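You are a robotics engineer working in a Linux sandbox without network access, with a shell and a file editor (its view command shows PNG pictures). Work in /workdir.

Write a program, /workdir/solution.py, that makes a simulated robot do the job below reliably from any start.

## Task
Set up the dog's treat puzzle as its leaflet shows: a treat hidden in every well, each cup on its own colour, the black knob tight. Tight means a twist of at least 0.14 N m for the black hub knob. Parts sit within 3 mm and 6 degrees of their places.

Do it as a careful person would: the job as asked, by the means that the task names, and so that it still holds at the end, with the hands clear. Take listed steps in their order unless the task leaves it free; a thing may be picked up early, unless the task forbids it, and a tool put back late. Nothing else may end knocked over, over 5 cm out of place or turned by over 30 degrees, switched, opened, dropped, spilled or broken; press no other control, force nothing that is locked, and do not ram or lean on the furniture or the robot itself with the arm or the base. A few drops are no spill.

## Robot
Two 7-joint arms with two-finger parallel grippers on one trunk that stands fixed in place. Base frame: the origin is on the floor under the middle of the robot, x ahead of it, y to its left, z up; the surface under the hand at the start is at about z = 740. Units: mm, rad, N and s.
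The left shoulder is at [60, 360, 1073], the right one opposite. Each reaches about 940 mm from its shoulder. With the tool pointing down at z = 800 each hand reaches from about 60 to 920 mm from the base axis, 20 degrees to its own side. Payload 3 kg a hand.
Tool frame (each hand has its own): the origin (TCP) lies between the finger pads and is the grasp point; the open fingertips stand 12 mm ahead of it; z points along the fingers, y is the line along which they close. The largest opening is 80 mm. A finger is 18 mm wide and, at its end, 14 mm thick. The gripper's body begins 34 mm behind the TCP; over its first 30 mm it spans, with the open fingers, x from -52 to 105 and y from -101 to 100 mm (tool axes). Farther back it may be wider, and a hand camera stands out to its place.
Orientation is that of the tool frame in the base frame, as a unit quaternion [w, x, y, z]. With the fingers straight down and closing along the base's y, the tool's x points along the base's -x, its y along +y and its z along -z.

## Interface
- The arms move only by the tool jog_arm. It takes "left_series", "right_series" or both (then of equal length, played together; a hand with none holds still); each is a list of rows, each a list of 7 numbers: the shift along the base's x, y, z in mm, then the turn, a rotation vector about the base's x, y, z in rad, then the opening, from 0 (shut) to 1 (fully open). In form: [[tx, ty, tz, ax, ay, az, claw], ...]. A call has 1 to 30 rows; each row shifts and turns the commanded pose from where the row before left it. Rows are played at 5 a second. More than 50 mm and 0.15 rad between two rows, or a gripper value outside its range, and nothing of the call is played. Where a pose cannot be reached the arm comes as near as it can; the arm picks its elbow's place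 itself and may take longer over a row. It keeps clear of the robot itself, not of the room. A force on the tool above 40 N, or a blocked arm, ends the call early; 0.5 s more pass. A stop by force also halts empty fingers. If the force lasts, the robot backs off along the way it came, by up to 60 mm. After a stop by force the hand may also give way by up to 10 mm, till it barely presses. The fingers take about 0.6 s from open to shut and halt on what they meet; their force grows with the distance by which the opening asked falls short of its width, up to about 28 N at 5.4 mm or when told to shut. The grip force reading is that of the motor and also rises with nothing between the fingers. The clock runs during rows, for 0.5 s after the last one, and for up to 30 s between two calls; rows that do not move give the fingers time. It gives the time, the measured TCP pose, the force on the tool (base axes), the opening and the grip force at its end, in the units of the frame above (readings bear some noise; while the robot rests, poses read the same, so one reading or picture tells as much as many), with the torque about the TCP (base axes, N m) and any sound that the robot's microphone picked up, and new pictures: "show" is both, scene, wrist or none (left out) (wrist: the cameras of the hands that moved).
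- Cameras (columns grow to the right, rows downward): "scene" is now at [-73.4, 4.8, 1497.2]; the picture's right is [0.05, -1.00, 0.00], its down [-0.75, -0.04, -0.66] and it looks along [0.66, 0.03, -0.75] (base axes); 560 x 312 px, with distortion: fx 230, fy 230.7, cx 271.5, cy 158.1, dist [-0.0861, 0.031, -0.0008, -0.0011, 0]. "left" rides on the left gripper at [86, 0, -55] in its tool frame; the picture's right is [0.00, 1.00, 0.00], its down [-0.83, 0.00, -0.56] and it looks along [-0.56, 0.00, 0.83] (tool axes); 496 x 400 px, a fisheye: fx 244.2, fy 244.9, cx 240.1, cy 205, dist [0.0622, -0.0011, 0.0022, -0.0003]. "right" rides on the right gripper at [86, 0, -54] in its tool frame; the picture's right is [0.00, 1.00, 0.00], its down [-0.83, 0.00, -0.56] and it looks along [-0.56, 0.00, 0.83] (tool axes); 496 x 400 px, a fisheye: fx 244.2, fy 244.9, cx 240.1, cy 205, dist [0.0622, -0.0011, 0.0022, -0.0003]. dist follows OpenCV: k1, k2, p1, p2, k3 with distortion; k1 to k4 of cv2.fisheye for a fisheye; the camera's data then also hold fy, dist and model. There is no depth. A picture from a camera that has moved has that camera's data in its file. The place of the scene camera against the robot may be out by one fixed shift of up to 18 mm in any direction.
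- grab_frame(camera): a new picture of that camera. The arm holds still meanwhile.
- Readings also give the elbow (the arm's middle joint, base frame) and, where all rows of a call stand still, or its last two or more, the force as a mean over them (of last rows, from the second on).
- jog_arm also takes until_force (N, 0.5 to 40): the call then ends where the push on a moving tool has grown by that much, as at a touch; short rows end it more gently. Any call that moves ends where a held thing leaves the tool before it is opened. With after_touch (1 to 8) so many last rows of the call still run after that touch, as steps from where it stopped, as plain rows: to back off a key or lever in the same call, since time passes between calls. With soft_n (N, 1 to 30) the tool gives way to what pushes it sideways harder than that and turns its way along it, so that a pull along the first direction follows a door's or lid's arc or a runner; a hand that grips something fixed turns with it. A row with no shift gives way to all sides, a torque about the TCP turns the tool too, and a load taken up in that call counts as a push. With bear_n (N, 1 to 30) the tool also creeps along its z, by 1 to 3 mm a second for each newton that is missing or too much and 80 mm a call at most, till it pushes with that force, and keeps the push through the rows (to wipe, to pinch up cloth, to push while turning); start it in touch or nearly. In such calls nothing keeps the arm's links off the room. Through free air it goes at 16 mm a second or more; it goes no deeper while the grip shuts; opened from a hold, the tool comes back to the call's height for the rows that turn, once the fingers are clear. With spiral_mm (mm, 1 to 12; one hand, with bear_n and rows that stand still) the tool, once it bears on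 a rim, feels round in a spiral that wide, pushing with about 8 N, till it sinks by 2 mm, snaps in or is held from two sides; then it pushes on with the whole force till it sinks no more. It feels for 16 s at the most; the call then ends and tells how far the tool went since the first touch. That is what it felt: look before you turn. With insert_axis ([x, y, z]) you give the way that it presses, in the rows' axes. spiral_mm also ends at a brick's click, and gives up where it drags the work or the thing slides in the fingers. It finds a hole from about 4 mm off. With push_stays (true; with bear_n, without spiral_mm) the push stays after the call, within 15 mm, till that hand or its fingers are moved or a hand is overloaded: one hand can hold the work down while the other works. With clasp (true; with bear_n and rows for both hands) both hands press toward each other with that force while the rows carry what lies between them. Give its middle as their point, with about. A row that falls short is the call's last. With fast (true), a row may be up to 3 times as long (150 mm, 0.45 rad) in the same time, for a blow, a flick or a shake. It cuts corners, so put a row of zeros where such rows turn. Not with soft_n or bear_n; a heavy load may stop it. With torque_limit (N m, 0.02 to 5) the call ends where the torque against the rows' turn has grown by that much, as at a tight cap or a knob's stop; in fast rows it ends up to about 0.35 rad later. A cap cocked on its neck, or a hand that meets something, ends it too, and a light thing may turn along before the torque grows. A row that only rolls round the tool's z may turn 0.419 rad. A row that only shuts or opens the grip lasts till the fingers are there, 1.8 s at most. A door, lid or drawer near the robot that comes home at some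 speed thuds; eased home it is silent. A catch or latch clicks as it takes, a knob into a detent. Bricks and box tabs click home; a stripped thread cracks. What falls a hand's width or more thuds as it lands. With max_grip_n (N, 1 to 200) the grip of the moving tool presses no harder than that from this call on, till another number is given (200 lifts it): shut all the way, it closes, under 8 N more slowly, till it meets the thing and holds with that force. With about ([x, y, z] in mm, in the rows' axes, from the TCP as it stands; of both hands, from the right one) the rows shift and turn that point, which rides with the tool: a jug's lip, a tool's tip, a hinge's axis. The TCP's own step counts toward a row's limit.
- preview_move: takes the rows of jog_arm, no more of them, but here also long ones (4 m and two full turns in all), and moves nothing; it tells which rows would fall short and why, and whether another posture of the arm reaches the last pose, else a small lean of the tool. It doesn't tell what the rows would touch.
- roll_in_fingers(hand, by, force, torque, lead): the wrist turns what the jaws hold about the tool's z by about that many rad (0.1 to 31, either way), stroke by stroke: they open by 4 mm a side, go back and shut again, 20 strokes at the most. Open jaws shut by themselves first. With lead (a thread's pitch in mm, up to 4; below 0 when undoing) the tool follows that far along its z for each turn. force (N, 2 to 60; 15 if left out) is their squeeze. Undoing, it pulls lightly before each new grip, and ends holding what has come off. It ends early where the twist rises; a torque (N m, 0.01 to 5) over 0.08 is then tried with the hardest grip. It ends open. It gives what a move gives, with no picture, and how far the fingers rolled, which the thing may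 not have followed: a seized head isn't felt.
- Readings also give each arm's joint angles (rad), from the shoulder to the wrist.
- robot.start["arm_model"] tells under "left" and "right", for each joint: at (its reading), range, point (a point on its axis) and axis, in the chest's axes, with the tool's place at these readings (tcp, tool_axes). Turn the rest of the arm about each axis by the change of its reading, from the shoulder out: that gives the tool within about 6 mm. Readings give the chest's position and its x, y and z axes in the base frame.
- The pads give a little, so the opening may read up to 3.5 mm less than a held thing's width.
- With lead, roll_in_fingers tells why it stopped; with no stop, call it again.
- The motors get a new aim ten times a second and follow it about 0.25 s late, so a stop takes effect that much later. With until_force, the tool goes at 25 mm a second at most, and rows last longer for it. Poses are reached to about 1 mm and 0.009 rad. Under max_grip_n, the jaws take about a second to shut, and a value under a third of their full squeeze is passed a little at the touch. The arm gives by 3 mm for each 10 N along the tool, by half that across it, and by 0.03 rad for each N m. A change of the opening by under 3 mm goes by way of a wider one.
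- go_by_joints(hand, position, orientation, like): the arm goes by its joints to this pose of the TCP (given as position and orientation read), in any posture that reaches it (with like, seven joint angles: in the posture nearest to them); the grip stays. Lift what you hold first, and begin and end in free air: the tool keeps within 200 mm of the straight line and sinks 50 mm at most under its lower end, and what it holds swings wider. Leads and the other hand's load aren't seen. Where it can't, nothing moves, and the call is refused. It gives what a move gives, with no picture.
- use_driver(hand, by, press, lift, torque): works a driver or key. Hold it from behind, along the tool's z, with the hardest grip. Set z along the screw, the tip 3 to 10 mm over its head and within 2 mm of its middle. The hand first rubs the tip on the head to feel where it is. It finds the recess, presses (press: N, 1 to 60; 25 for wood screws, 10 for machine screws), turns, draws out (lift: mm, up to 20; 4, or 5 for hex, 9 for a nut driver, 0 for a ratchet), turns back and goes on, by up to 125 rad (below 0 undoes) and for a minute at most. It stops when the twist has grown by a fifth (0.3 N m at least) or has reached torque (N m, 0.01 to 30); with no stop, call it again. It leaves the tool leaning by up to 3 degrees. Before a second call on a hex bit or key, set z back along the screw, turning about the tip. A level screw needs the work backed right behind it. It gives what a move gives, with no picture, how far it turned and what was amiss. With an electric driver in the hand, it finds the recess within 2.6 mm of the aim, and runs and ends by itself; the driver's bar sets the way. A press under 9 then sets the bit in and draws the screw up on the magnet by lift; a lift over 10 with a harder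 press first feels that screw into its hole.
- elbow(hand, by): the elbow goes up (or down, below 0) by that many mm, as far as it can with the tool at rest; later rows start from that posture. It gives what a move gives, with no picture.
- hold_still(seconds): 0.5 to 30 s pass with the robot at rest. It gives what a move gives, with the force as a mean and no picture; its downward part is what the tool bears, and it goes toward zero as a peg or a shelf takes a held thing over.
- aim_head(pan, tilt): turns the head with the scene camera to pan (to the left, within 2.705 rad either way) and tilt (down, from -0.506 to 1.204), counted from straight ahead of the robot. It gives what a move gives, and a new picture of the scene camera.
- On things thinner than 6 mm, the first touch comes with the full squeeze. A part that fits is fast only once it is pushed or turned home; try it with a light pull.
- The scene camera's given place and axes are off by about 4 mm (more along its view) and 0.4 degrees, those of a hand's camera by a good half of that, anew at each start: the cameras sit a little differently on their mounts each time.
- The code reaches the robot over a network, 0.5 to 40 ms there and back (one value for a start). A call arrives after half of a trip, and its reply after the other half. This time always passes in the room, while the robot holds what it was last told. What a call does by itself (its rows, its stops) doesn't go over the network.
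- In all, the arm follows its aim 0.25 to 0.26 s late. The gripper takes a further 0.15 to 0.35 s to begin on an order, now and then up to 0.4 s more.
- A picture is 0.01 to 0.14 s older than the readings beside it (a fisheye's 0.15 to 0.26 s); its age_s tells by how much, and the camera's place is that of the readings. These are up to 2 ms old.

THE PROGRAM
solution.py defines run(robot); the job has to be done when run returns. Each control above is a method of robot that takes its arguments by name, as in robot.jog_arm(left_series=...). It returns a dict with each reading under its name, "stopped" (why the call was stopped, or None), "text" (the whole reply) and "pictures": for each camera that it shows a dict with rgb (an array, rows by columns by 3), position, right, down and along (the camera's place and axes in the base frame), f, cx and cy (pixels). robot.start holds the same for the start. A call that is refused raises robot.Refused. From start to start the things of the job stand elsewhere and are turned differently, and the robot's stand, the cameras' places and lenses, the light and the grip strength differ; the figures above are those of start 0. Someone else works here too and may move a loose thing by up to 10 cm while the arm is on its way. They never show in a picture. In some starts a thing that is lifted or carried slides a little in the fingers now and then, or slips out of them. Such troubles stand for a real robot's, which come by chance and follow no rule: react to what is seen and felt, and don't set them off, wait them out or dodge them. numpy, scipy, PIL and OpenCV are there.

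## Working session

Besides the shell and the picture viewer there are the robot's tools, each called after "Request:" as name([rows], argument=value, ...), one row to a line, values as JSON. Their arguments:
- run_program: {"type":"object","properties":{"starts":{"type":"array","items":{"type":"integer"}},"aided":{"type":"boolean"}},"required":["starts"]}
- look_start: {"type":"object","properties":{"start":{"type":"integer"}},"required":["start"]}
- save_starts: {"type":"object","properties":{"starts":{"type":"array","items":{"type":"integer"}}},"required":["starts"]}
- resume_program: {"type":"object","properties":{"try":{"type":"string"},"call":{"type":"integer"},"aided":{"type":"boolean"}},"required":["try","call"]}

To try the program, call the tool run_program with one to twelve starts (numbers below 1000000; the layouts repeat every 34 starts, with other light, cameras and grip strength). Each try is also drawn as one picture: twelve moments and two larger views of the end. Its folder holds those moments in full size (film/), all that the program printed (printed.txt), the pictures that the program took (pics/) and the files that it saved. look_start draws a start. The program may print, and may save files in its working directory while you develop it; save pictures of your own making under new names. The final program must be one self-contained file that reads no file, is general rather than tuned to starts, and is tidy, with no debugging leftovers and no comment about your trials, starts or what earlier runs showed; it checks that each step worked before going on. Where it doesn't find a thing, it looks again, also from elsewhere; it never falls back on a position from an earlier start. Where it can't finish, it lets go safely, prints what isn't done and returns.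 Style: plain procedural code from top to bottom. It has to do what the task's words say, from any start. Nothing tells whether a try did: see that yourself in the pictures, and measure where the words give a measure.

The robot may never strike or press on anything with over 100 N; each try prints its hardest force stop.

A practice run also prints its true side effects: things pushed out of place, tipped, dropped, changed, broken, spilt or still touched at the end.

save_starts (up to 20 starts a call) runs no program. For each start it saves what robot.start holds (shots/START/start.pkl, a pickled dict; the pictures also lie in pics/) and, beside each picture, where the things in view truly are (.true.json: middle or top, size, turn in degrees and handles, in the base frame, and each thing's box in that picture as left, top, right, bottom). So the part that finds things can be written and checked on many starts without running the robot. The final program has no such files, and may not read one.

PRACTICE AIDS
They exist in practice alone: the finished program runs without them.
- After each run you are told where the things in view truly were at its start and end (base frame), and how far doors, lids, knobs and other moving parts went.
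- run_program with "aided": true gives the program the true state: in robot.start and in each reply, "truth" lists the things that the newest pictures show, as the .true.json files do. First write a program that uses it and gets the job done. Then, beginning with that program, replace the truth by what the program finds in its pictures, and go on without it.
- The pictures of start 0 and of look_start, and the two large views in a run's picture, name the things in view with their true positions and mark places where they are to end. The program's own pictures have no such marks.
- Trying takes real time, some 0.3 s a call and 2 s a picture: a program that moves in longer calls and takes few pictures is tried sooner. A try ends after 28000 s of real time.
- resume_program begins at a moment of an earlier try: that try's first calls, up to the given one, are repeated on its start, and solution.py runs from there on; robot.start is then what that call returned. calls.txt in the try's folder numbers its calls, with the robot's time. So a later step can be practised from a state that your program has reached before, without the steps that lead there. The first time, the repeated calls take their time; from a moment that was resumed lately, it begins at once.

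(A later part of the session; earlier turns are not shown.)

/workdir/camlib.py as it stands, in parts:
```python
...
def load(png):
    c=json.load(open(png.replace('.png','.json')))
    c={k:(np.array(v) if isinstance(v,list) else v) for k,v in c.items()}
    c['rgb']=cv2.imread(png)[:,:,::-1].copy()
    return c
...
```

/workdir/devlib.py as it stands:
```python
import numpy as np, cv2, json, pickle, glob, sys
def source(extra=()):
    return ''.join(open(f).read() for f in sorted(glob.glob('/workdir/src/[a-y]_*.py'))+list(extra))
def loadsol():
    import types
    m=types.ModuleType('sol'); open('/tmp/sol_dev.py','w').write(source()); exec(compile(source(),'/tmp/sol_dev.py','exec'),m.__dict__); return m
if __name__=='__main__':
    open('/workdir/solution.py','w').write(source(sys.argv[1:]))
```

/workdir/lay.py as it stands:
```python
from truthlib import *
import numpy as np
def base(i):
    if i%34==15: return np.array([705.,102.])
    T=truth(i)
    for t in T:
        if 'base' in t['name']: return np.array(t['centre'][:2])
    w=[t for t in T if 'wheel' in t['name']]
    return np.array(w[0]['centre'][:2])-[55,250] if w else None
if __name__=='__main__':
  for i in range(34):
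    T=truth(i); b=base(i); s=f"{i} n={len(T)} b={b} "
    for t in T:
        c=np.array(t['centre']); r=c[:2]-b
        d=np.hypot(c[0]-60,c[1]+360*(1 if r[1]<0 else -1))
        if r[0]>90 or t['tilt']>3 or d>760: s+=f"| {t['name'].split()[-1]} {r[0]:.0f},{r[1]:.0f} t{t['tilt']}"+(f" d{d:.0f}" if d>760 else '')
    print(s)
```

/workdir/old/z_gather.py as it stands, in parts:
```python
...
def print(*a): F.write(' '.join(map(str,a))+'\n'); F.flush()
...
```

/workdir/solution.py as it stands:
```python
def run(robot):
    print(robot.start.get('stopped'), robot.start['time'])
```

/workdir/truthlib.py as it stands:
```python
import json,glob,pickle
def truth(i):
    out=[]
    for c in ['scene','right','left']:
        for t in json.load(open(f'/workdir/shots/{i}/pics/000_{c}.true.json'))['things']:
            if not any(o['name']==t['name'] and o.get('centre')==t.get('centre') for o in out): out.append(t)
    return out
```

```bash
cd /workdir && python3 devlib.py && md5sum solution.py && ls runs/043_start329 runs/043_start329/pics | head -20; head -5 runs/043_start329/calls.txt; cat > seq2.py <<'E'
import sys,re,glob,json,numpy as np
from lay import base
C=dict(jog_arm='j',preview_move='',grab_frame='G',go_by_joints='B',roll_in_fingers='R')
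d=sys.argv[1]; lo,hi=map(int,sys.argv[2:4]); b=np.r_[base(int(d.split('start')[1])%34),776.]
F=sorted((f for f in glob.glob(f'runs/{d}/pics/*.json') if '/000_' not in f and 'true' not in f),key=lambda f:int(f.split('/')[-1].split('_')[0]))
L=[l.split() for l in open(f'runs/{d}/calls.txt')]; t0=0; cur=[]; k=0
for l in L:
    t=float(l[1]); c=C.get(l[3],'?')
    if c in('G','?'):
        p=json.load(open(F[k])); 
        if lo<=int(l[0])<=hi: print(' '.join(cur),'|',l[0],F[k].split('/')[-1][:5],*np.round(p['position']-b).astype(int),'y%d'%np.degrees(np.arctan2(-p['right'][0],p['right'][1])))
        k+=1; cur=[]
    elif c: cur.append((c if c!='j' else '')+f'{t-t0:.1f}')
    elif not cur or cur[-1]!='p': cur.append('p')
    t0=t
E
python3 seq2.py 041_start329 0 645 > /tmp/a; python3 seq2.py 042_start329 0 625 > /tmp/b; paste <(awk '{printf "%-95s\n", substr($0, length($0)>94?length($0)-93:1)}' /tmp/a) <(awk '{print substr($0, length($0)>44?length($0)-43:1)}' /tmp/b) | sed 's/  */ /g'
```

```text
f5cccf678291e4858bb35942842606fb  solution.py
runs/043_start329:
calls.txt
film
film.png
pics
printed.txt
solution.py

runs/043_start329/pics:
692_right.json
692_right.png
1 3.4 s jog_arm
2 3.4 s preview_move
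3 6.7 s jog_arm
4 6.7 s grab_frame
5 6.8 s preview_move
3.4 p 3.3 | 4 005_l -89 64 236 y-34 	3.4 p 3.3 | 4 005_l -90 64 235 y-34
p 3.1 | 7 008_l -97 -33 161 y20 	p 3.1 | 7 008_l -97 -32 162 y20
p 3.7 | 10 012_l -101 110 152 y-57 	p 3.7 | 10 012_l -101 110 152 y-57
p 3.2 | 13 015_l 9 82 160 y-99 	p 3.2 | 13 015_l 10 82 160 y-99
p 3.2 | 16 019_l 88 37 161 y-159 	p 3.1 | 16 019_l 88 38 161 y-159
p 0.8 B1.4 B1.3 3.2 | 22 026_l 27 -9 196 y150 	 0.7 B1.3 B1.3 3.2 | 22 026_l 26 -7 196 y150
p 0.7 B0.8 3.8 | 27 032_l 202 327 207 y174 	p 0.8 B0.9 3.7 | 27 032_l 203 327 207 y173
p 3.1 | 30 035_l 118 452 164 y-118 	p 3.1 | 30 035_l 118 452 166 y-118
p 4.9 | 33 039_l -56 201 255 y0 	p 4.9 | 33 039_l -56 201 253 y0
p 0.7 B1.4 B1.4 2.5 | 39 046_l -224 202 253 y0 	0.7 B1.3 B1.4 2.5 | 39 046_l -225 202 254 y0
p 2.5 | 42 049_l -398 198 253 y0 	p 2.5 | 42 049_l -398 199 254 y0
0.8 B1.3 3.8 p 4.9 | 48 056_r -93 -48 237 y27 	.0 B1.2 3.8 p 4.9 | 49 058_r -93 -48 237 y27
p 3.1 | 51 060_r -87 45 160 y-27 	p 3.2 | 52 061_r -86 44 162 y-26
p 3.7 | 54 064_r -109 -95 150 y51 	p 3.8 | 55 065_r -110 -94 150 y50
p 3.1 | 57 067_r 4 -80 160 y92 	p 3.1 | 58 068_r 5 -80 161 y92
p 3.1 | 60 071_r 86 -44 161 y152 	p 3.1 | 61 072_r 86 -45 162 y152
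p 0.7 B1.3 B1.3 3.1 | 66 078_r 31 8 195 y-157 	 0.7 B1.3 B1.3 3.1 | 67 079_r 31 8 196 y-157
p 3.7 | 69 081_r 204 -329 206 y178 	p 3.7 | 70 082_r 203 -329 207 y178
p 3.2 | 72 085_r 106 -445 167 y111 	p 3.2 | 73 086_r 105 -445 168 y111
p 4.4 | 75 088_r -55 -199 254 y0 	p 4.4 | 76 089_r -57 -199 255 y0
p 2.6 | 78 092_r -225 -198 254 y0 	p 2.6 | 79 093_r -225 -198 253 y0
p 2.6 | 81 095_r -397 -199 255 y0 	p 2.6 | 82 096_r -396 -200 256 y0
4.6 3.3 0.7 p 2.5 | 87 103_r -263 0 120 y15 	4.5 3.3 0.8 p 2.5 | 88 104_r -262 -1 120 y15
p 2.2 | 90 106_r -170 -75 119 y38 	p 2.2 | 91 107_r -171 -75 119 y38
p 3.5 | 93 110_r -169 -62 82 y89 	p 3.6 | 94 111_r -168 -62 82 y90
1.6 0.9 1.6 0.9 1.1 1.5 p 3.1 | 113 131_r 27 13 118 y75 	 1.5 1.1 1.5 p 3.1 | 112 130_r 26 13 120 y75
2.3 0.9 0.9 0.9 1.0 1.1 0.7 1.1 1.3 p 2.7 | 125 145_r 54 75 139 y99 	 0.7 1.1 1.3 p 2.7 | 121 140_r 54 75 139 y99
p 3.2 | 128 148_r -64 134 161 y32 	p 3.2 | 124 143_r -66 134 160 y32
p 4.1 | 131 151_r -235 -217 120 y14 	p 4.2 | 127 147_r -235 -216 119 y14
p 2.2 | 134 155_r -192 -108 119 y-8 	p 2.1 | 130 150_r -144 -290 119 y37
p 3.7 | 137 158_r -181 -266 82 y60 	p 2.8 | 133 153_r -182 -267 82 y59
1.6 1.5 1.1 1.6 p 3.2 | 155 177_r 8 -168 122 y60 	1.5 1.1 1.5 p 3.1 | 152 173_r 8 -168 120 y59
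2.2 0.9 1.6 0.7 1.1 1.3 p 2.1 | 164 187_r 39 -115 137 y63 	.7 1.1 1.4 p 2.2 | 161 183_r 38 -112 137 y63
p 3.2 | 167 191_r -20 5 162 y-3 	p 3.1 | 164 187_r 174 -92 162 y131
p 3.5 | 170 194_r -300 -54 110 y13 	p 4.1 | 167 190_r -185 -42 140 y148
p 2.3 | 173 197_r -256 55 111 y-8 	p 3.3 | 170 193_r -291 -79 111 y81
p 6.6 0.9 | 177 202_r -123 -29 76 y-179 	p 4.5 | 173 197_r -122 -29 75 y179
1.6 1.5 1.1 1.5 p 4.5 | 184 210_r -22 -49 121 y74 	.9 1.2 1.5 p 4.7 | 182 207_r -21 -50 122 y75
2.3 0.9 0.9 2.7 0.8 1.1 1.3 p 2.1 | 194 221_r -6 9 138 y74 	 0.7 1.4 1.3 p 2.1 | 191 217_r -5 10 140 y74
p 3.4 | 197 224_r -63 90 114 y7 	p 3.3 | 194 220_r -64 88 111 y7
p 3.9 | 200 227_r -330 -130 109 y4 	p 3.9 | 197 223_r -329 -130 110 y5
p 2.3 | 203 230_r -254 -219 112 y27 	p 2.4 | 200 226_r -253 -218 109 y27
p 2.8 | 206 234_r -275 -196 74 y60 	p 2.7 | 203 230_r -275 -198 75 y60
1.5 1.0 1.5 0.9 0.9 1.1 1.5 p 3.8 | 222 250_r -24 -111 120 y74 	9 1.1 1.5 p 3.5 | 211 238_r -22 -109 120 y74
2.3 0.9 2.7 0.7 1.3 1.3 p 2.3 | 231 260_r -29 -109 113 y70 	7 1.3 1.3 p 2.3 | 223 251_r -28 -108 114 y70
p 2.3 | 234 263_r 72 -79 114 y92 	p 2.4 | 226 255_r 70 -79 111 y92
p 3.5 | 237 267_r -170 30 109 y115 	p 3.5 | 229 258_r -169 34 110 y115
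p 2.3 | 240 270_r -114 135 110 y138 	p 2.4 | 232 261_r -283 50 110 y93
p 2.7 | 243 273_r -124 120 76 y179 	p 4.0 | 235 264_r -125 120 76 y-179
p 1.8 | 246 276_r -116 124 110 y-176 	p 1.7 | 238 268_r -114 125 110 y-176
p 2.3 | 249 279_r -175 26 110 y160 	p 2.3 | 241 271_r -177 28 110 y161
p 2.0 | 252 283_r -193 -44 111 y156 	p 1.7 | 244 274_r -181 8 110 y159
p 2.3 | 255 286_r -219 71 109 y179 	p 2.3 | 247 277_r -214 121 110 y-177
p 3.9 | 258 289_r -282 -91 75 y90 	p 4.5 | 250 280_r -273 -45 73 y89
1.7 1.0 1.5 0.9 0.9 1.5 p 4.6 | 278 310_r 53 -82 121 y74 	1.5 1.1 1.6 p 4.1 | 269 300_r 51 -81 121 y74
2.3 0.9 1.7 0.7 1.6 1.3 p 2.1 | 287 319_r 47 -80 113 y70 	0.7 1.7 1.3 p 1.9 | 279 311_r 46 -79 113 y69
p 2.3 | 290 323_r -12 6 112 y47 	p 2.3 | 282 314_r -12 7 111 y47
p 4.0 | 293 326_r -314 24 110 y77 	p 4.0 | 285 317_r -321 -95 110 y66
p 2.3 | 296 329_r -207 72 109 y100 	p 2.3 | 288 320_r -206 -67 112 y89
p 1.9 | 299 332_r -272 37 73 y104 	p 2.0 | 291 324_r -281 -91 75 y89
1.6 0.9 1.5 0.9 1.3 1.5 p 3.8 | 319 353_r -92 -116 121 y74 	9 1.1 1.5 p 3.3 | 311 344_r -92 -114 122 y75
2.2 1.0 0.9 0.9 0.9 0.9 2.1 0.7 1.2 1.3 p 2.2 | 332 367_r -96 -115 113 y72 	8 1.1 1.3 p 2.1 | 320 354_r -94 -115 113 y72
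p 2.3 | 335 370_r 2 -81 113 y95 	p 2.4 | 323 357_r -156 -31 113 y50
p 3.7 | 338 373_r -138 206 118 y123 	p 3.3 | 326 360_r -210 191 120 y78
p 2.2 | 341 376_r -254 211 119 y100 	p 2.2 | 329 363_r -290 277 118 y55
p 2.3 | 344 379_r -169 203 84 y105 	p 3.8 | 332 366_r -169 205 82 y104
1.6 0.9 1.5 1.1 1.5 p 3.5 | 363 399_r -93 -48 121 y75 	.0 1.1 1.5 p 3.5 | 351 386_r -92 -48 120 y75
2.3 0.9 1.0 2.1 0.7 1.1 1.3 p 2.1 | 373 409_r -88 -48 113 y78 	.7 1.1 1.3 p 2.1 | 364 400_r -88 -49 113 y78
p 2.3 | 376 412_r 6 -6 113 y100 	p 2.3 | 367 403_r 7 -6 112 y100
p 1.9 | 379 416_r 12 -124 180 y95 	p 2.0 | 370 406_r 9 -126 178 y95
p 1.9 | 382 419_r 124 -26 178 y117 	p 1.9 | 373 409_r 128 -24 179 y117
p 2.9 | 385 422_r -2 148 127 y135 	p 2.9 | 376 412_r -4 146 126 y135
p 2.1 | 388 425_r -118 128 125 y112 	p 2.2 | 379 415_r -116 130 126 y112
p 3.7 | 391 428_r 18 216 97 y179 	p 4.9 | 382 419_r -155 214 96 y0
1.6 0.9 2.1 0.9 1.0 0.9 1.1 1.5 p 6.5 | 402 440_r -135 96 127 y0 	0.9 1.1 1.5 p 2.8 | 391 428_r -134 96 128 y0
2.3 0.9 2.4 0.7 1.1 1.3 2.6 1.9 0.9 0.9 4.7 2.6 0.7 1.1 p 1.9 | 419 458_r -33 113 136 y-12 	4 0.7 1.1 p 2.7 | 410 448_r -33 115 136 y-12
p 2.1 | 422 461_r 8 18 135 y9 	p 2.2 | 413 451_r 8 20 137 y9
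p 4.1 | 425 464_r -306 148 119 y31 	p 4.1 | 416 455_r -306 148 117 y31
p 2.2 | 428 467_r -198 103 116 y53 	p 2.2 | 419 458_r -200 102 117 y53
p 5.6 | 431 471_r -138 191 88 y175 	p 5.5 | 422 461_r -137 190 87 y175
1.6 0.9 1.9 0.9 1.1 1.5 p 6.5 | 440 480_r -137 -94 126 y0 	.9 1.1 1.5 p 6.5 | 432 472_r -136 -93 128 y0
 0.9 0.9 1.0 1.2 3.6 0.8 1.1 1.4 2.6 1.7 0.9 4.7 3.3 0.7 1.1 p 1.9 | 463 504_r -34 -88 138 y-3 	.9 0.7 1.1 p 1.9 | 448 489_r -34 -88 137 y-3
p 2.2 | 466 508_r 18 -175 137 y18 	p 2.2 | 451 492_r 21 -175 136 y18
p 2.2 | 469 511_r -110 -57 178 y27 	p 2.9 | 454 495_r -113 -56 179 y27
p 1.9 | 472 514_r 24 -123 179 y50 	p 1.9 | 457 498_r 25 -124 178 y50
p 3.4 | 475 517_r -220 -138 134 y52 	p 3.3 | 460 501_r -220 -137 133 y52
p 2.1 | 478 520_r -254 -26 133 y30 	p 2.2 | 463 504_r -253 -24 133 y30
p 2.9 | 481 523_r -183 -141 117 y74 	p 3.0 | 466 507_r -186 -140 117 y75
1.8 0.9 2.1 0.9 1.1 1.6 p 3.1 | 500 543_r -64 53 141 y29 	0.9 1.1 1.6 p 3.1 | 486 528_r -63 52 139 y30
2.4 0.9 1.0 3.5 0.7 0.9 1.4 p 2.5 | 510 553_r -10 90 154 y11 	0.8 1.1 1.3 p 2.5 | 497 539_r -10 93 154 y11
p 2.1 | 513 556_r -89 129 112 y12 	p 2.2 | 500 542_r -87 129 111 y12
p 4.5 | 516 559_r -119 -251 136 y-19 	p 4.6 | 503 545_r -122 -251 136 y-19
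p 2.1 | 519 562_r -87 -364 131 y2 	p 2.1 | 506 548_r -88 -363 134 y2
p 2.9 | 522 565_r -92 -344 116 y44 	p 3.0 | 509 552_r -92 -344 117 y44
1.8 2.1 1.0 1.1 1.5 p 3.1 | 539 583_r -74 -97 141 y0 	1 1.3 1.5 p 3.1 | 525 568_r -63 -136 141 y30
2.5 0.9 4.1 0.7 1.2 1.3 p 2.1 | 548 592_r -9 -92 153 y-2 	.7 1.2 1.3 p 2.1 | 534 577_r -8 -102 155 y19
p 2.1 | 551 595_r -76 -38 113 y-1 	p 2.5 | 537 580_r -21 -194 111 y41
p 2.1 | 554 598_r -127 -9 178 y5 	p 2.5 | 540 584_r -80 -96 180 y50
p 1.9 | 557 601_r -46 119 178 y-17 	p 2.0 | 543 587_r -119 50 178 y27
p 2.1 | 560 604_r -5 32 115 y-19 	p 2.8 | 546 590_r 0 -35 113 y25
p 2.3 | 563 608_r 22 -70 110 y2 	p 3.9 | 549 593_r 111 -75 115 y114
p 2.6 | 566 611_r -34 80 136 y9 	 p 0.7 B1.2 4.9 | 555 599_l -38 272 120 y-13
p 3.7 | 569 614_r 65 14 138 y100 	p 2.1 | 558 602_l 3 165 119 y8
p 2.2 | 572 617_r 43 -183 134 y86 	p 1.2 B1.1 3.9 | 563 608_l 33 333 85 y-75
p 2.1 | 575 620_r 132 -122 137 y108 	.9 1.6 1.5 p 3.5 | 572 617_l -21 84 121 y-75
6.0 p 0.7 B1.0 4.9 | 581 626_l -39 273 123 y-13 	.8 1.4 1.3 p 1.7 | 580 625_l -17 84 133 y-79
p 2.1 | 584 629_l 4 164 120 y8 	p 2.2 | 583 628_l -89 10 130 y-57
p 1.1 B1.1 3.9 | 589 635_l 32 333 84 y-75 	p 2.1 | 586 631_l -66 105 177 y-57
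1.6 0.9 1.7 0.9 1.6 1.6 p 3.5 | 598 644_l -22 82 122 y-75 	p 1.9 | 589 634_l -122 -36 179 y-34
1.2 1.0 0.9 6.1 0.7 1.6 1.3 p 1.9 | 608 654_l -17 84 132 y-79 	p 2.7 | 592 638_l -2 45 112 y-31
p 2.2 | 611 657_l -87 10 130 y-56 	p 4.0 | 595 641_l 120 72 114 y-121
p 2.1 | 614 660_l -70 104 179 y-56 	 B1.0 5.7 p 4.6 | 601 647_r -207 -269 118 y6
p 1.9 | 617 663_l -124 -37 177 y-34 	p 2.1 | 604 650_r -129 -356 121 y28
p 2.7 | 620 667_l 1 46 114 y-31 	p 2.6 | 607 653_r -169 -317 81 y44
p 4.0 | 623 670_l 117 71 113 y-121 	.9 0.9 1.5 p 3.6 | 615 661_r -22 -83 117 y75
1.4 B1.0 5.7 p 4.6 | 629 676_r -207 -270 121 y5 	
p 2.1 | 632 679_r -147 -170 119 y-16 	
p 3.5 | 635 682_r -171 -317 80 y45 	
1.3 0.9 1.9 1.2 1.5 p 3.6 | 643 691_r -22 -83 116 y75 	
```

```bash
cd /workdir && python3 seq2.py 041_start332 0 745 > /tmp/a; python3 seq2.py 042_start332 0 785 > /tmp/b; paste <(awk '{printf "%-95s\n", substr($0, length($0)>94?length($0)-93:1)}' /tmp/a) <(awk '{print substr($0, length($0)>40?length($0)-39:1)}' /tmp/b) | sed -E 's/  */ /g; s/ [0-9]{3}_([lr])/\1/g' | sed -n '1,200p' | awk 'NR<=24 || NR>=60'
```

```text
2.6 p 4.1 | 4r -95 -74 236 y38 	2.6 p 4.1 | 4r -94 -74 236 y38
p 3.1 | 7r -112 15 162 y-16 	p 3.1 | 7r -113 14 161 y-16
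p 3.7 | 10r -89 -110 152 y61 	p 3.7 | 10r -88 -110 152 y62
p 3.1 | 13r -7 -97 160 y103 	p 3.1 | 13r -8 -96 160 y103
p 3.1 | 16r 65 -48 162 y163 	p 3.1 | 16r 64 -49 162 y163
p 3.1 | 19r 31 17 197 y-146 	p 3.1 | 19r 31 16 196 y-146
p 3.7 | 22r 204 -323 207 y-167 	p 3.8 | 22r 205 -322 206 y-167
p 3.2 | 25r 136 -459 167 y125 	p 3.1 | 25r 136 -460 166 y124
p 5.0 | 28r -55 -202 254 y0 	p 4.9 | 28r -55 -201 255 y0
p 2.6 | 31r -224 -202 254 y0 	p 2.5 | 31r -224 -202 254 y0
p 2.5 | 34r -394 -200 254 y0 	p 2.5 | 34r -394 -200 254 y0
4.1 p 4.9 | 38l -101 33 236 y-18 	4.2 p 4.9 | 38l -101 33 236 y-18
p 3.1 | 41l -77 -59 162 y37 	p 3.1 | 41l -76 -59 162 y37
p 3.7 | 44l -123 74 151 y-41 	p 3.7 | 44l -122 74 151 y-41
p 3.2 | 47l -8 79 160 y-83 	p 3.1 | 47l -8 79 159 y-83
p 3.2 | 50l 79 58 162 y-143 	p 3.1 | 50l 78 59 160 y-142
p 3.2 | 53l 34 -3 196 y167 	p 3.1 | 53l 34 -3 197 y166
p 3.7 | 56l 206 337 206 y-171 	p 3.7 | 56l 206 335 204 y-171
p 3.2 | 59l 92 437 167 y-103 	p 3.1 | 59l 91 437 167 y-104
p 4.3 | 62l -55 200 254 y0 	p 4.3 | 62l -54 201 253 y0
p 2.6 | 65l -223 201 254 y0 	p 2.5 | 65l -224 201 254 y0
p 2.5 | 68l -394 202 254 y0 	p 2.6 | 68l -394 202 254 y0
4.9 3.6 0.7 p 1.9 | 74l -248 40 119 y4 	 3.3 0.7 p 1.9 | 74l -248 41 118 y4
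p 2.1 | 77l -172 -48 120 y26 	p 2.1 | 77l -172 -48 119 y27
p 2.1 | 307l -156 360 119 y-38 	p 3.3 | 291l -328 131 73 y-75
p 2.2 | 310l -216 323 83 y-45 	.1 1.5 p 3.7 | 309l -90 48 121 y-74
1.6 0.9 1.5 0.9 1.1 1.5 p 3.5 | 330l -112 108 121 y-59 	2 1.3 p 2.2 | 321l -101 45 113 y-67
2.3 2.3 0.8 1.1 1.3 p 2.1 | 338l -110 110 113 y-61 	p 2.3 | 324l -2 21 113 y-90
p 2.3 | 341l -154 19 112 y-39 	p 4.1 | 327l -202 346 117 y-61
p 2.2 | 344l -95 83 178 y-40 	p 2.2 | 330l -88 332 118 y-83
p 1.9 | 347l 52 117 179 y-62 	p 3.1 | 333l -216 324 83 y-45
p 3.3 | 350l -141 283 127 y-44 	 1.5 p 3.6 | 351l -111 109 122 y-60
p 2.1 | 353l -24 302 124 y-66 	 1.3 p 2.1 | 361l -110 110 113 y-61
p 3.7 | 356l -155 218 97 y0 	p 2.3 | 364l -155 17 112 y-39
1.6 1.9 0.9 1.1 1.5 p 2.8 | 364l -136 96 128 y0 	p 2.2 | 367l -96 82 179 y-40
 0.9 0.9 0.9 2.5 0.7 1.1 1.3 2.6 1.9 0.9 0.9 4.7 3.0 0.7 1.1 p 1.9 | 385l -33 107 137 y-9 	p 1.9 | 370l 52 119 178 y-63
p 2.1 | 388l 41 183 136 y-31 	p 3.3 | 373l -140 284 124 y-44
p 3.3 | 391l -162 319 126 y-14 	p 2.1 | 376l -24 304 126 y-66
p 2.2 | 394l -74 393 126 y-36 	p 3.7 | 379l -155 218 96 y0
p 3.1 | 397l -156 295 96 y0 	1.1 1.5 p 2.7 | 386l -136 97 126 y0
1.6 2.1 1.1 1.5 p 4.4 | 404l -136 -93 127 y0 	.7 1.1 p 1.9 | 405l -33 109 136 y-9
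9 0.9 0.9 2.3 0.7 1.1 1.5 2.5 1.9 0.9 0.9 1.0 4.7 2.9 0.7 1.2 p 2.0 | 425l -34 -93 136 y0 	p 2.1 | 408l 14 18 136 y13
p 2.1 | 428l 27 -10 136 y-23 	p 3.7 | 411l -153 245 125 y31
p 2.5 | 431l -118 40 179 y-17 	p 2.1 | 414l -44 200 126 y53
p 2.0 | 434l -72 -105 178 y4 	p 3.8 | 417l -155 296 96 y0
p 2.1 | 437l -8 -10 113 y6 	.1 1.5 p 4.4 | 425l -135 -94 127 y0
p 2.4 | 440l 41 82 112 y-16 	.7 1.1 p 2.0 | 444l -34 -93 137 y-1
p 4.1 | 443l -322 -2 122 y-33 	p 2.1 | 447l 27 -10 136 y-23
p 2.1 | 446l -317 -119 124 y-10 	p 2.5 | 450l -118 39 178 y-18
p 3.7 | 449l -284 18 108 y-60 	p 1.9 | 453l 2 128 180 y-40
1.8 0.9 2.1 0.9 0.9 1.1 1.6 p 4.1 | 467l -72 97 141 y0 	p 2.3 | 456l 9 54 112 y-38
2.4 0.9 1.0 1.8 0.7 0.9 0.9 3.5 0.7 0.9 1.3 p 2.1 | 481l -10 100 153 y-9 	p 3.9 | 459l 129 68 112 y-128
p 2.5 | 484l -65 25 112 y11 	3 B1.4 3.7 | 465l -161 -1 122 y-146
5.5 p 5.4 | 488r 53 -336 124 y-29 	p 2.2 | 468l -167 -119 124 y-168
p 3.3 | 491r 72 -218 116 y-75 	p 4.9 | 471l -283 20 108 y-60
p 4.5 | 494r 59 -348 83 y29 	 1.2 1.5 p 4.2 | 488l -74 96 141 y0
1.8 2.1 0.9 1.1 1.5 p 3.7 | 506r -85 -96 117 y0 	1.1 1.3 p 2.1 | 497l -9 99 153 y-10
2.5 0.9 2.9 0.7 1.6 1.5 p 3.5 | 515r 1 -78 152 y-57 	p 2.5 | 500l -64 26 111 y11
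p 3.3 | 518r -78 -129 119 y-57 	5.6 p 5.3 | 504r 52 -335 124 y-30
1.1 B1.1 B1.1 B1.2 B1.0 B1.2 B1.0 B1.0 1.6 p 4.6 | 530l -118 37 179 y-17 	p 3.4 | 507r 72 -218 115 y-74
p 1.9 | 533l -72 -106 179 y4 	p 4.5 | 510r 59 -349 84 y29
p 2.1 | 536l -9 -8 111 y6 	1.3 1.5 p 3.7 | 521r -85 -97 116 y0
p 2.4 | 539l 42 81 113 y-15 	1.4 1.3 p 3.5 | 532r 2 -77 153 y-57
p 2.9 | 542l -42 244 121 y3 	p 3.4 | 535r -79 -128 119 y-57
p 2.1 | 545l 33 154 120 y26 	.1 B1.5 4.5 | 550l -118 37 179 y-17
p 4.3 | 548l 13 324 86 y-60 	p 1.9 | 553l -71 -105 179 y4
1.6 1.0 1.7 1.6 1.5 p 3.5 | 556l -42 76 121 y-59 	p 2.1 | 556l -9 -9 112 y6
1.4 0.9 0.9 5.7 0.9 1.1 1.3 p 2.1 | 566l -38 77 132 y-62 	p 2.4 | 559l 42 80 112 y-16
p 2.1 | 569l -84 -14 132 y-40 	p 2.9 | 562l -41 245 120 y3
p 2.1 | 572l -95 81 179 y-40 	p 2.2 | 565l 24 344 121 y-19
p 1.9 | 575l 50 118 179 y-62 	p 3.1 | 568l 12 324 85 y-59
p 4.3 | 578l -278 -46 109 y-88 	.6 1.5 p 3.6 | 575l -43 74 121 y-59
p 2.3 | 581l -183 -113 111 y-111 	.1 1.3 p 1.7 | 586l -37 77 132 y-62
p 2.3 | 584l -277 -56 69 y-90 	p 2.1 | 589l -84 -14 130 y-40
1.4 1.9 1.1 1.5 p 4.1 | 591l -42 75 116 y-60 	p 2.1 | 592l -96 81 179 y-40
 1.9 R16.7 1.6 0.7 R67.6 0.7 0.7 R65.0 1.2 1.2 R24.7 1.3 1.3 p 1.8 | 613l 56 66 151 y-130 	p 1.9 | 595l 52 116 178 y-62
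p 2.1 | 616l 79 -35 151 y-152 	p 4.3 | 598l -278 -44 111 y-88
p 2.2 | 619l 112 57 180 y-152 	p 2.3 | 601l -182 -111 110 y-111
p 1.9 | 622l 87 -92 178 y-175 	p 2.4 | 604l -277 -58 69 y-90
p 2.9 | 625l 134 115 137 y-166 	.6 1.5 p 4.2 | 612l -43 74 117 y-59
p 2.1 | 628l 92 20 136 y170 	.5 1.3 p 1.7 | 634l 56 66 153 y-130
7.9 0.7 p 5.4 | 633r 36 -382 128 y10 	p 2.1 | 637l -46 74 150 y-108
p 3.1 | 636r 78 -282 128 y-56 	p 2.1 | 640l 40 120 179 y-108
p 5.1 | 639r 78 -454 49 y60 	p 1.9 | 643l 126 -2 178 y-130
1.6 0.9 2.1 1.8 1.5 p 4.3 | 647r -16 -54 77 y29 	p 2.7 | 646l -9 27 112 y-135
2.3 0.9 2.3 0.7 1.4 1.3 6.2 p 5.4 | 657l 9 18 150 y-16 	p 2.3 | 649l -110 43 113 y-113
p 3.1 | 660l 51 -73 144 y49 	6.1 p 5.3 | 653r 36 -382 128 y10
p 2.5 | 663l -82 -97 179 y49 	p 3.1 | 656r 77 -282 129 y-56
p 1.9 | 666l 69 -106 178 y71 	p 5.1 | 659r 79 -455 48 y59
6.6 p 5.7 | 670r -27 -310 128 y17 	1.6 1.5 p 4.3 | 667r -17 -55 77 y29
p 3.7 | 673r 36 -189 129 y-71 	 1.3 6.2 p 5.3 | 677l 7 19 146 y-15
p 5.2 | 676r 24 -354 100 y59 	p 3.1 | 680l 52 -72 145 y49
1.5 2.1 1.9 1.5 p 3.5 | 686r -114 -109 129 y59 	p 2.5 | 683l -82 -96 179 y49
2.3 0.9 2.3 0.7 1.4 1.4 5.7 p 4.9 | 696l -91 -27 164 y-23 	p 1.9 | 686l 69 -106 178 y71
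p 3.1 | 699l 24 41 189 y-90 	6.6 p 5.5 | 690r -26 -312 129 y17
p 1.7 | 702l -11 126 178 y-85 	p 3.2 | 693r 3 -208 128 y-49
p 1.9 | 705l 116 46 177 y-107 	p 4.5 | 696r 23 -356 100 y59
p 0.8 B1.1 B1.3 3.4 | 711l -130 6 129 y-121 	 1.5 p 3.5 | 707r -112 -110 128 y59
p 2.1 | 714l -86 -102 128 y-144 	3 5.8 p 4.9 | 718l -90 -26 163 y-22
p 2.7 | 717l -158 6 100 y-104 	p 3.1 | 721l -59 -155 186 y44
1.6 0.9 2.1 0.9 1.6 1.5 p 2.8 | 726l -113 110 129 y-60 	p 1.8 | 724l -82 -96 179 y49
2.3 0.9 1.0 2.3 0.7 1.1 1.3 p 2.1 | 736l -82 54 164 y-61 	p 1.9 | 727l 69 -105 179 y72
p 5.0 | 739l -94 -37 146 y49 	p 3.3 | 730l -231 -159 128 y58
p 2.1 | 742l -83 -95 179 y49 	p 2.1 | 733l -277 -51 127 y35
p 1.9 | 745l 68 -108 179 y72 	p 5.7 | 736l -156 6 99 y-105
	 1.6 p 2.7 | 748l -114 108 129 y-60
	.1 1.3 p 1.9 | 761l -79 54 164 y-61
	p 4.9 | 764l -95 -37 144 y49
	p 2.1 | 767l -82 -95 180 y49
	p 1.9 | 770l 69 -106 177 y72
```

```bash
cd /workdir && grep roll runs/041_start332/calls.txt; sed -n 440,456p runs/041_start329/calls.txt; cat > solution.py <<'E'
def run(robot):
    print(robot.start['text'])
E
```

```text
599 683.0 s roll_in_fingers
602 752.9 s roll_in_fingers
605 819.3 s roll_in_fingers
608 846.4 s roll_in_fingers
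440 482.7 s grab_frame
441 484.8 s jog_arm
442 485.7 s jog_arm
443 486.6 s jog_arm
444 488.3 s jog_arm
445 489.0 s jog_arm
446 489.9 s jog_arm
447 490.8 s jog_arm
448 491.8 s jog_arm
449 493.0 s jog_arm
450 496.6 s jog_arm
451 497.4 s jog_arm
452 498.5 s jog_arm
453 499.9 s jog_arm
454 502.5 s jog_arm
455 504.2 s jog_arm
456 505.1 s jog_arm
```

Request:
resume_program(try="041_start332", call=605)

```text
start 332: the program ran to its end; ended at 819 s after 0 calls; force stops 1, the hardest at 40 N; side effects: none; picture: runs/044_start332/film.png
truly, at the start (base frame, mm): liver treat middle [399.0, 198.0, 748.0], turned -143.0 degrees; liver treat middle [457.0, 277.0, 748.0], turned 66.0 degrees; liver treat middle [515.0, 348.0, 757.0], turned 46.0 degrees; liver treat middle [544.0, -35.0, 757.0], turned 110.0 degrees; liver treat middle [548.0, 413.0, 757.0], turned -78.0 degrees; liver treat middle [553.0, 200.0, 757.0], turned 54.0 degrees; liver treat middle [450.0, 153.0, 748.0], turned 104.0 degrees; red hiding cup middle [524.0, 75.0, 766.0], turned -174.0 degrees; yellow hiding cup middle [770.0, -128.0, 766.0], turned -90.0 degrees; green hiding cup middle [835.0, -210.0, 766.0], turned 90.0 degrees; orange sliding cover middle [635.0, 367.0, 764.0], turned -90.0 degrees; white locking peg middle [463.0, 95.0, 762.0], turned 36.0 degrees; orange sliding cover middle [635.0, 447.0, 764.0], turned -90.0 degrees; white locking peg middle [847.0, -147.0, 762.0], turned 105.0 degrees; purple spinner wheel middle [760.0, 402.0, 759.0], turned -90.0 degrees; black hub knob middle [428.0, 8.0, 749.0], turned -47.0 degrees
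truly, at the end (base frame, mm): liver treat middle [634.0, 118.0, 767.0], turned -143.0 degrees; liver treat middle [779.0, 151.0, 767.0], turned 66.0 degrees; liver treat middle [705.0, 180.0, 767.0], turned 31.0 degrees; liver treat middle [755.0, 56.0, 767.0], turned 125.0 degrees; liver treat middle [635.0, 187.0, 767.0], turned -94.0 degrees; liver treat middle [755.0, 246.0, 767.0], turned 54.0 degrees; liver treat middle [704.0, 123.0, 767.0], turned 118.0 degrees; red hiding cup middle [524.0, 75.0, 766.0], turned -174.0 degrees; yellow hiding cup middle [770.0, -128.0, 766.0], turned -90.0 degrees; green hiding cup middle [835.0, -210.0, 766.0], turned 90.0 degrees; orange sliding cover middle [754.0, 245.0, 791.0], turned -90.0 degrees; white locking peg middle [717.0, 246.0, 782.0], turned 95.0 degrees; orange sliding cover middle [754.0, 57.0, 791.0], turned -90.0 degrees; white locking peg middle [715.0, 57.0, 782.0], turned 75.0 degrees; purple spinner wheel middle [704.0, 151.0, 786.0], turned -90.0 degrees; black hub knob middle [704.0, 151.0, 806.0], turned 58.0 degrees
time: 819.3
left_position: [703.6, 151.4, 812.5]
left_orientation: [-0.005, 0.889, -0.457, 0.004]
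left_ft_force: [-0.1, -0.2, -0.4]
left_mean force: [0.0, 0.11, -0.13]
left_wrist_torque: [-0.01, 0.0, 0.02]
left_grip_width: 42.7
left_finger_force: 0.2
left_joint angles: [-0.279, 0.899, 0.7, 1.653, -0.738, 0.862, -3.358]
left_elbow: [351.4, 386.1, 1222.0]
right_position: [416.4, -297.6, 1252.0]
right_orientation: [0.001, 0.001, 1.0, -0.003]
right_ft_force: [0.4, 0.1, 1.1]
right_mean force: [0.03, 0.01, -0.04]
right_wrist_torque: [0.02, 0.01, 0.02]
right_grip_width: 59.9
right_finger_force: 0.2
right_joint angles: [-0.11, -0.618, 0.199, 2.182, 0.11, 1.569, 0.054]
right_elbow: [-55.1, -332.2, 1378.8]
chest position: [-0.0, -0.1, 1072.9]
chest axes: [[1.0, 0.0, 0.0], [0.0, 1.0, 0.0], [0.0, 0.0, 1.0]]
head pan, tilt: [0.471, 0.773]
stops so far: 1, the hardest at 40 N
fingers rolled: 15.708
strokes: 6
```

```bash
cd /workdir && python3 devlib.py && md5sum solution.py; uptime; nproc; for f in $(grep -l "stops so far" runs/*/log.txt); do echo "== $f"; grep -m1 -B1 "stops so far" $f | cut -c1-520; done; ls runs/*/log.txt | wc -l
```

```text
f5cccf678291e4858bb35942842606fb  solution.py
 14:42:40 up  3:09,  0 users,  load average: 0.00, 0.00, 0.00
2
== runs/012_start17/log.txt
  63.1 #53 fit_mount -> [654.7   1.8 774.2] yaw 0.11 mount [-0.2  1.6 -4. ] [0.2 0.  0. ] [82 80 79 80 80 82]
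  67.1 #55  > jog_arm {} [ 64.5 207.9 141. ] F [1.0, -0.1, 0.0] T [-0.02, 0.01, -0.01] w 59.7 | STOP the left forearm leant on something, up to 29 N / stops so far: 1 / stopped in row 9 (left hand): the arm was blocked (forearm on something outside); the commanded pose is now the measured one
== runs/014_start1/log.txt
  62.9 #53 fit_mount -> [654.9   1.4 775.8] yaw 0.07 mount [-0.2  1.1  2.1] [-0.1 -0.   0.1] [82 81 78 80 80 81]
  67.5 #55  > jog_arm {} [ 55.3 193.8 138.8] F [-0.1, 0.9, -0.2] T [0.01, 0.0, -0.01] w 60.2 | STOP the left forearm leant on something, up to 20 N / stops so far: 1 / stopped in row 9 (left hand): the arm was blocked (forearm on something outside); the commanded pose is now the measured one
== runs/014_start14/log.txt
  61.2 #53 fit_mount -> [705.4  51.  775.4] yaw 0.05 mount [ 0.8 -1.   3.8] [-0.2 -0.1  0. ] [80 83 78 81 82 82]
  68.0 #58  > jog_arm {} [ 95.1 328.  134.1] F [-0.6, -0.5, 0.6] T [0.02, 0.0, 0.02] w 60.0 | STOP the left forearm leant on something, up to 48 N / stops so far: 1 / stopped in row 4 (left hand): the arm was blocked; the commanded pose is now the measured one
== runs/014_start17/log.txt
  63.3 #53 fit_mount -> [654.7   1.7 775.1] yaw 0.13 mount [-0.2  1.1 -4. ] [ 0.1  0.  -0. ] [80 81 78 80 81 81]
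  67.4 #55  > jog_arm {} [ 61.5 205.8 139.5] F [0.4, 0.0, -0.2] T [-0.03, 0.01, -0.01] w 60.2 | STOP the left forearm leant on something, up to 28 N / stops so far: 1 / stopped in row 9 (left hand): the arm was blocked (forearm on something outside); the commanded pose is now the measured one
== runs/014_start22/log.txt
  20.2 #19 fit_mount -> [655.  -48.7 775.3] yaw 0.19 mount [ 0.1 -2.7  1.1] [-0.3 -0.1 -0. ] [80 79 78 80 81 81]
  25.7 #24  > jog_arm {} [144.2 236.8 115.2] F [0.1, 0.0, -1.0] T [0.03, 0.01, 0.0] w 60.0 | STOP the left forearm leant on something, up to 66 N / stops so far: 1 / stopped in row 3 (left hand): the arm was blocked; the commanded pose is now the measured one
== runs/014_start32/log.txt
  63.2 #53 fit_mount -> [705.4   1.8 774.9] yaw 0.03 mount [ 1.3 -0.9  2.9] [ 0.1 -0.  -0.2] [82 82 77 80 81 79]
  67.8 #55  > jog_arm {} [ 88.3 263.9 145.1] F [-1.0, -0.1, -0.7] T [0.01, 0.01, 0.0] w 59.8 | STOP the left forearm leant on something, up to 28 N / stops so far: 1 / stopped in row 11 (left hand): the arm was blocked (forearm on something outside); the commanded pose is now the measured one
== runs/018_start45/log.txt
 928.3 #754   PREVIEW right hand would fall short: row 10, 11, 12, 13, 14, 15, 16 (row 10: the arm would meet the other arm; short by 14.0 mm and 0.105 rad; no clear posture reaches the last pose from here)
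 975.3 #757    > jog_arm {} [-239.5   19.    61.6] F [0.6, -1.4, -0.7] T [0.04, 0.0, -0.02] w 60.0 | STOP stops so far: 1, the hardest at 40 N / stopped in row 3 (right hand): the force on the tool passed its limit at 40 N (the readings are from after the stop) (hand on the other arm); the commanded pose is now the measured one
== runs/018_start49/log.txt
 164.6 #111   lower -> 0.2 ([49.9 94.8 11.5] l0 y-15.0) xy[ 0.1 -0.2]
 165.7 #112 > jog_arm {} [49.3 96.  23.5] F [-0.3, -0.1, 0.9] T [-0.02, -0.01, 0.02] w 31.4 | STOP stops so far: 1, the hardest at 40 N / stopped in row 1 (left hand): the force on the tool passed its limit at 40 N (the readings are from after the stop); the commanded pose is now the measured one
== runs/018_start59/log.txt
 439.1 #368   lower -> 0.1 ([-69.8  34.    7.5] l0 y-29.9) xy[-0.4 -1. ]
 440.2 #369 > jog_arm {} [-70.9  33.   19.7] F [0.0, -0.4, 0.2] T [0.03, 0.01, -0.01] w 27.3 | STOP stops so far: 1, the hardest at 40 N / stopped in row 1 (right hand): the force on the tool passed its limit at 40 N (the readings are from after the stop); the commanded pose is now the measured one
== runs/019_start120/log.txt
 274.6 #171  unwind left ([-243.8   79.7   81.5] l52 y17.4) [2.475, 1.325, -1.103, 2.628, 2.354, 0.265, -0.274]
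 277.5 #173   > go_by_joints {'hand': 'left', 'like': [1.8627500000000001, 0.697, -0.90825, 2.56775, 1.64175, 0.5335000000000001, -0.20299999999999999], 'position': [364.0915102177707, 111.11095694514074, 754.0840136326889], 'orientation': [0.017229662590095673, -0.1457372750158125, 0.987486427218133, -0.057743756874349704]} [-285.1   64.8  -12.6] F [-0.7, 0.3, 2.5] T [-0.04, -0.03, 0.01] w 60.0 | STOP stops so far: 1, the hardest at 40 N / stopped (left hand): the force on the tool passed its limit at 40 N (the re
== runs/020_start139/log.txt
 720.8 #527   lower -> -0.1 ([ 12.2 -95.8   9. ] l0 y-15.0) xy[-0.4 -0.3]
 721.9 #528 > jog_arm {} [  8.1 -95.6  25.2] F [-0.8, -0.4, 0.4] T [-0.06, 0.03, -0.01] w 31.5 | STOP stops so far: 1, the hardest at 40 N / stopped in row 1 (right hand): the force on the tool passed its limit at 40 N (the readings are from after the stop); the commanded pose is now the measured one
== runs/027_start266/log.txt
 680.7 #531   lower -> 0.9 ([ 11.9 -95.    6. ] l0 y59.9) xy[0.1 0.3]
 681.6 #532 > jog_arm {} [ 10.4 -95.   23.5] F [-0.1, 0.2, 1.4] T [-0.02, -0.03, 0.03] w 33.9 | STOP stops so far: 1, the hardest at 40 N / stopped in row 1 (left hand): the force on the tool passed its limit at 40 N (the readings are from after the stop); the commanded pose is now the measured one
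== runs/036_start299/log.txt
   0.0 #0 unwind left ([-480.   390.6   65.6] l20 y-76.8) [-0.426, -0.223, -0.496, 3.018, -2.855, 0.009, 0.586]
 778.7 #3  > go_by_joints {'hand': 'left', 'like': [-0.6442857142857142, -0.45285714285714285, -0.015, 2.7821428571428575, -1.9278571428571427, 0.31428571428571433, 0.34785714285714286], 'position': [411.24186240514763, 608.119762061526, 1029.7366256292369], 'orientation': [0.0737238788815657, 0.34112188102015134, 0.820142102264601, 0.45339561540108747]} [-330.9  480.5  204.8] F [-0.9, -1.8, 0.5] T [0.19, -0.05, 0.22] w 60.5 | STOP stops so far: 1, the hardest at 40 N / stopped (left hand): the force on the tool pa
133
```

```bash
cd /workdir && md5sum solution.py old/solution_038_clean.py && sed -n 473,479p runs/041_start332/calls.txt && sed -n 503,508p runs/041_start329/calls.txt && ls runs | tail -4
```

```text
f5cccf678291e4858bb35942842606fb  solution.py
f5cccf678291e4858bb35942842606fb  old/solution_038_clean.py
473 511.5 s jog_arm
474 512.4 s jog_arm
475 515.9 s jog_arm
476 516.6 s jog_arm
477 517.5 s jog_arm
478 518.8 s jog_arm
479 518.9 s preview_move
503 551.5 s jog_arm
504 555.0 s jog_arm
505 555.7 s jog_arm
506 556.6 s jog_arm
507 558.0 s jog_arm
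508 558.0 s preview_move
042_start329
042_start332
043_start329
044_start332
```

```bash
cd /workdir && cat > exp_release.py <<'E'
LIFT = 1.5
def show(tag, r):
    print(tag, r['time'], r['left_position'], r['left_ft_force'], r['left_wrist_torque'], r['left_grip_width'], r['stopped'], [l for l in r['text'].split('\n') if 'stops so far' in l])
def run(robot):
    r = robot.start; show('start', r); print(r['left_orientation'])
    r = robot.jog_arm(left_series=[[0, 0, LIFT, 0, 0, 0, 0]]); show('lift', r)
    r = robot.jog_arm(left_series=[[0, 0, 0, 0, 0, 0, (r['left_grip_width'] + 12) / 80]]); show('open', r)
E
cp exp_release.py solution.py
```

```text
(no output)
```

Request:
resume_program(try="041_start332", call=475)

```text
start 332: the program ran to its end; ended at 518 s after 2 calls; force stops 1, the hardest at 40 N; side effects: none; picture: runs/045_start332/film.png
truly, at the start (base frame, mm): liver treat middle [399.0, 198.0, 748.0], turned -143.0 degrees; liver treat middle [457.0, 277.0, 748.0], turned 66.0 degrees; liver treat middle [515.0, 348.0, 757.0], turned 46.0 degrees; liver treat middle [544.0, -35.0, 757.0], turned 110.0 degrees; liver treat middle [548.0, 413.0, 757.0], turned -78.0 degrees; liver treat middle [553.0, 200.0, 757.0], turned 54.0 degrees; liver treat middle [450.0, 153.0, 748.0], turned 104.0 degrees; red hiding cup middle [524.0, 75.0, 766.0], turned -174.0 degrees; yellow hiding cup middle [770.0, -128.0, 766.0], turned -90.0 degrees; green hiding cup middle [835.0, -210.0, 766.0], turned 90.0 degrees; orange sliding cover middle [635.0, 367.0, 764.0], turned -90.0 degrees; white locking peg middle [463.0, 95.0, 762.0], turned 36.0 degrees; orange sliding cover middle [635.0, 447.0, 764.0], turned -90.0 degrees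; white locking peg middle [847.0, -147.0, 762.0], turned 105.0 degrees; purple spinner wheel middle [760.0, 402.0, 759.0], turned -90.0 degrees; black hub knob middle [428.0, 8.0, 749.0], turned -47.0 degrees
truly, at the end (base frame, mm): liver treat middle [635.0, 118.0, 767.0], turned -143.0 degrees; liver treat middle [780.0, 152.0, 767.0], turned 66.0 degrees; liver treat middle [707.0, 181.0, 767.0], turned 31.0 degrees; liver treat middle [756.0, 57.0, 767.0], turned 125.0 degrees; liver treat middle [636.0, 187.0, 767.0], turned -94.0 degrees; liver treat middle [756.0, 247.0, 767.0], turned 54.0 degrees; liver treat middle [705.0, 123.0, 767.0], turned 118.0 degrees; red hiding cup middle [524.0, 75.0, 766.0], turned -174.0 degrees; yellow hiding cup middle [770.0, -128.0, 766.0], turned -90.0 degrees; green hiding cup middle [835.0, -210.0, 766.0], turned 90.0 degrees; orange sliding cover middle [756.0, 246.0, 791.0], turned -90.0 degrees; white locking peg middle [718.0, 246.0, 782.0], turned 95.0 degrees; orange sliding cover middle [756.0, 57.0, 791.0], turned -90.0 degrees; white locking peg middle [847.0, -147.0, 762.0], turned 105.0 degrees; purple spinner wheel middle [760.0, 402.0, 759.0], turned -90.0 degrees; black hub knob middle [428.0, 8.0, 749.0], turned -47.0 degrees
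start 515.9 [717.2, 247.2, 800.8] [-0.1, 0.2, -0.3] [0.02, 0.01, -0.01] 21.8 stopped in row 13 (left hand): the force on the tool changed by as much as was asked; the commanded pose now lies on the row's line, as far along as the tool got ['stops so far: 1, the hardest at 40 N']
[-0.006, 0.0, 1.0, 0.003]
lift 516.6 [717.1, 247.2, 802.0] [0.7, 0.8, 1.0] [0.01, -0.02, 0.02] 21.8 None ['stops so far: 1, the hardest at 40 N']
open 517.5 [717.0, 247.2, 802.1] [-0.1, -0.2, 0.1] [-0.03, 0.02, 0.02] 33.9 None ['stops so far: 1, the hardest at 40 N']
```

```bash
cd /workdir && python3 devlib.py && md5sum solution.py
```

```text
f5cccf678291e4858bb35942842606fb  solution.py
```

```bash
cd /workdir && cat > probe.py <<'E'
def run(robot):
    r = robot.start
    print(r['time'], r['left_position'], r['left_ft_force'], r['left_grip_width'], r['stopped'], [l for l in r['text'].split('\n') if 'stops so far' in l])
E
cp probe.py solution.py
```

```text
(no output)
```

Request:
resume_program(try="041_start332", call=212)

```text
start 332: the program ran to its end; ended at 242 s after 0 calls; force stops 0; side effects: none; picture: runs/046_start332/film.png
truly, at the start (base frame, mm): liver treat middle [399.0, 198.0, 748.0], turned -143.0 degrees; liver treat middle [457.0, 277.0, 748.0], turned 66.0 degrees; liver treat middle [515.0, 348.0, 757.0], turned 46.0 degrees; liver treat middle [544.0, -35.0, 757.0], turned 110.0 degrees; liver treat middle [548.0, 413.0, 757.0], turned -78.0 degrees; liver treat middle [553.0, 200.0, 757.0], turned 54.0 degrees; liver treat middle [450.0, 153.0, 748.0], turned 104.0 degrees; red hiding cup middle [524.0, 75.0, 766.0], turned -174.0 degrees; yellow hiding cup middle [770.0, -128.0, 766.0], turned -90.0 degrees; green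 hiding cup middle [835.0, -210.0, 766.0], turned 90.0 degrees; orange sliding cover middle [635.0, 367.0, 764.0], turned -90.0 degrees; white locking peg middle [463.0, 95.0, 762.0], turned 36.0 degrees; orange sliding cover middle [635.0, 447.0, 764.0], turned -90.0 degrees; white locking peg middle [847.0, -147.0, 762.0], turned 105.0 degrees; purple spinner wheel middle [760.0, 402.0, 759.0], turned -90.0 degrees; black hub knob middle [428.0, 8.0, 749.0], turned -47.0 degrees
truly, at the end (base frame, mm): liver treat middle [399.0, 198.0, 748.0], turned -143.0 degrees; liver treat middle [457.0, 277.0, 748.0], turned 66.0 degrees; liver treat middle [707.0, 181.0, 767.0], turned 31.0 degrees; liver treat middle [756.0, 57.0, 767.0], turned 125.0 degrees; liver treat middle [548.0, 413.0, 757.0], turned -78.0 degrees; liver treat middle [756.0, 247.0, 767.0], turned 54.0 degrees; liver treat middle [705.0, 123.0, 767.0], turned 118.0 degrees; red hiding cup middle [524.0, 75.0, 766.0], turned -174.0 degrees; yellow hiding cup middle [770.0, -128.0, 766.0], turned -90.0 degrees; green hiding cup middle [835.0, -210.0, 766.0], turned 90.0 degrees; orange sliding cover middle [635.0, 367.0, 764.0], turned -90.0 degrees; white locking peg middle [463.0, 95.0, 762.0], turned 36.0 degrees; orange sliding cover middle [635.0, 447.0, 764.0], turned -90.0 degrees; white locking peg middle [847.0, -147.0, 762.0], turned 105.0 degrees; purple spinner wheel middle [760.0, 402.0, 759.0], turned -90.0 degrees; black hub knob middle [428.0, 8.0, 749.0], turned -47.0 degrees
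242.4 [705.1, 124.0, 791.9] [-0.1, -0.2, -0.4] 31.3 None []
```

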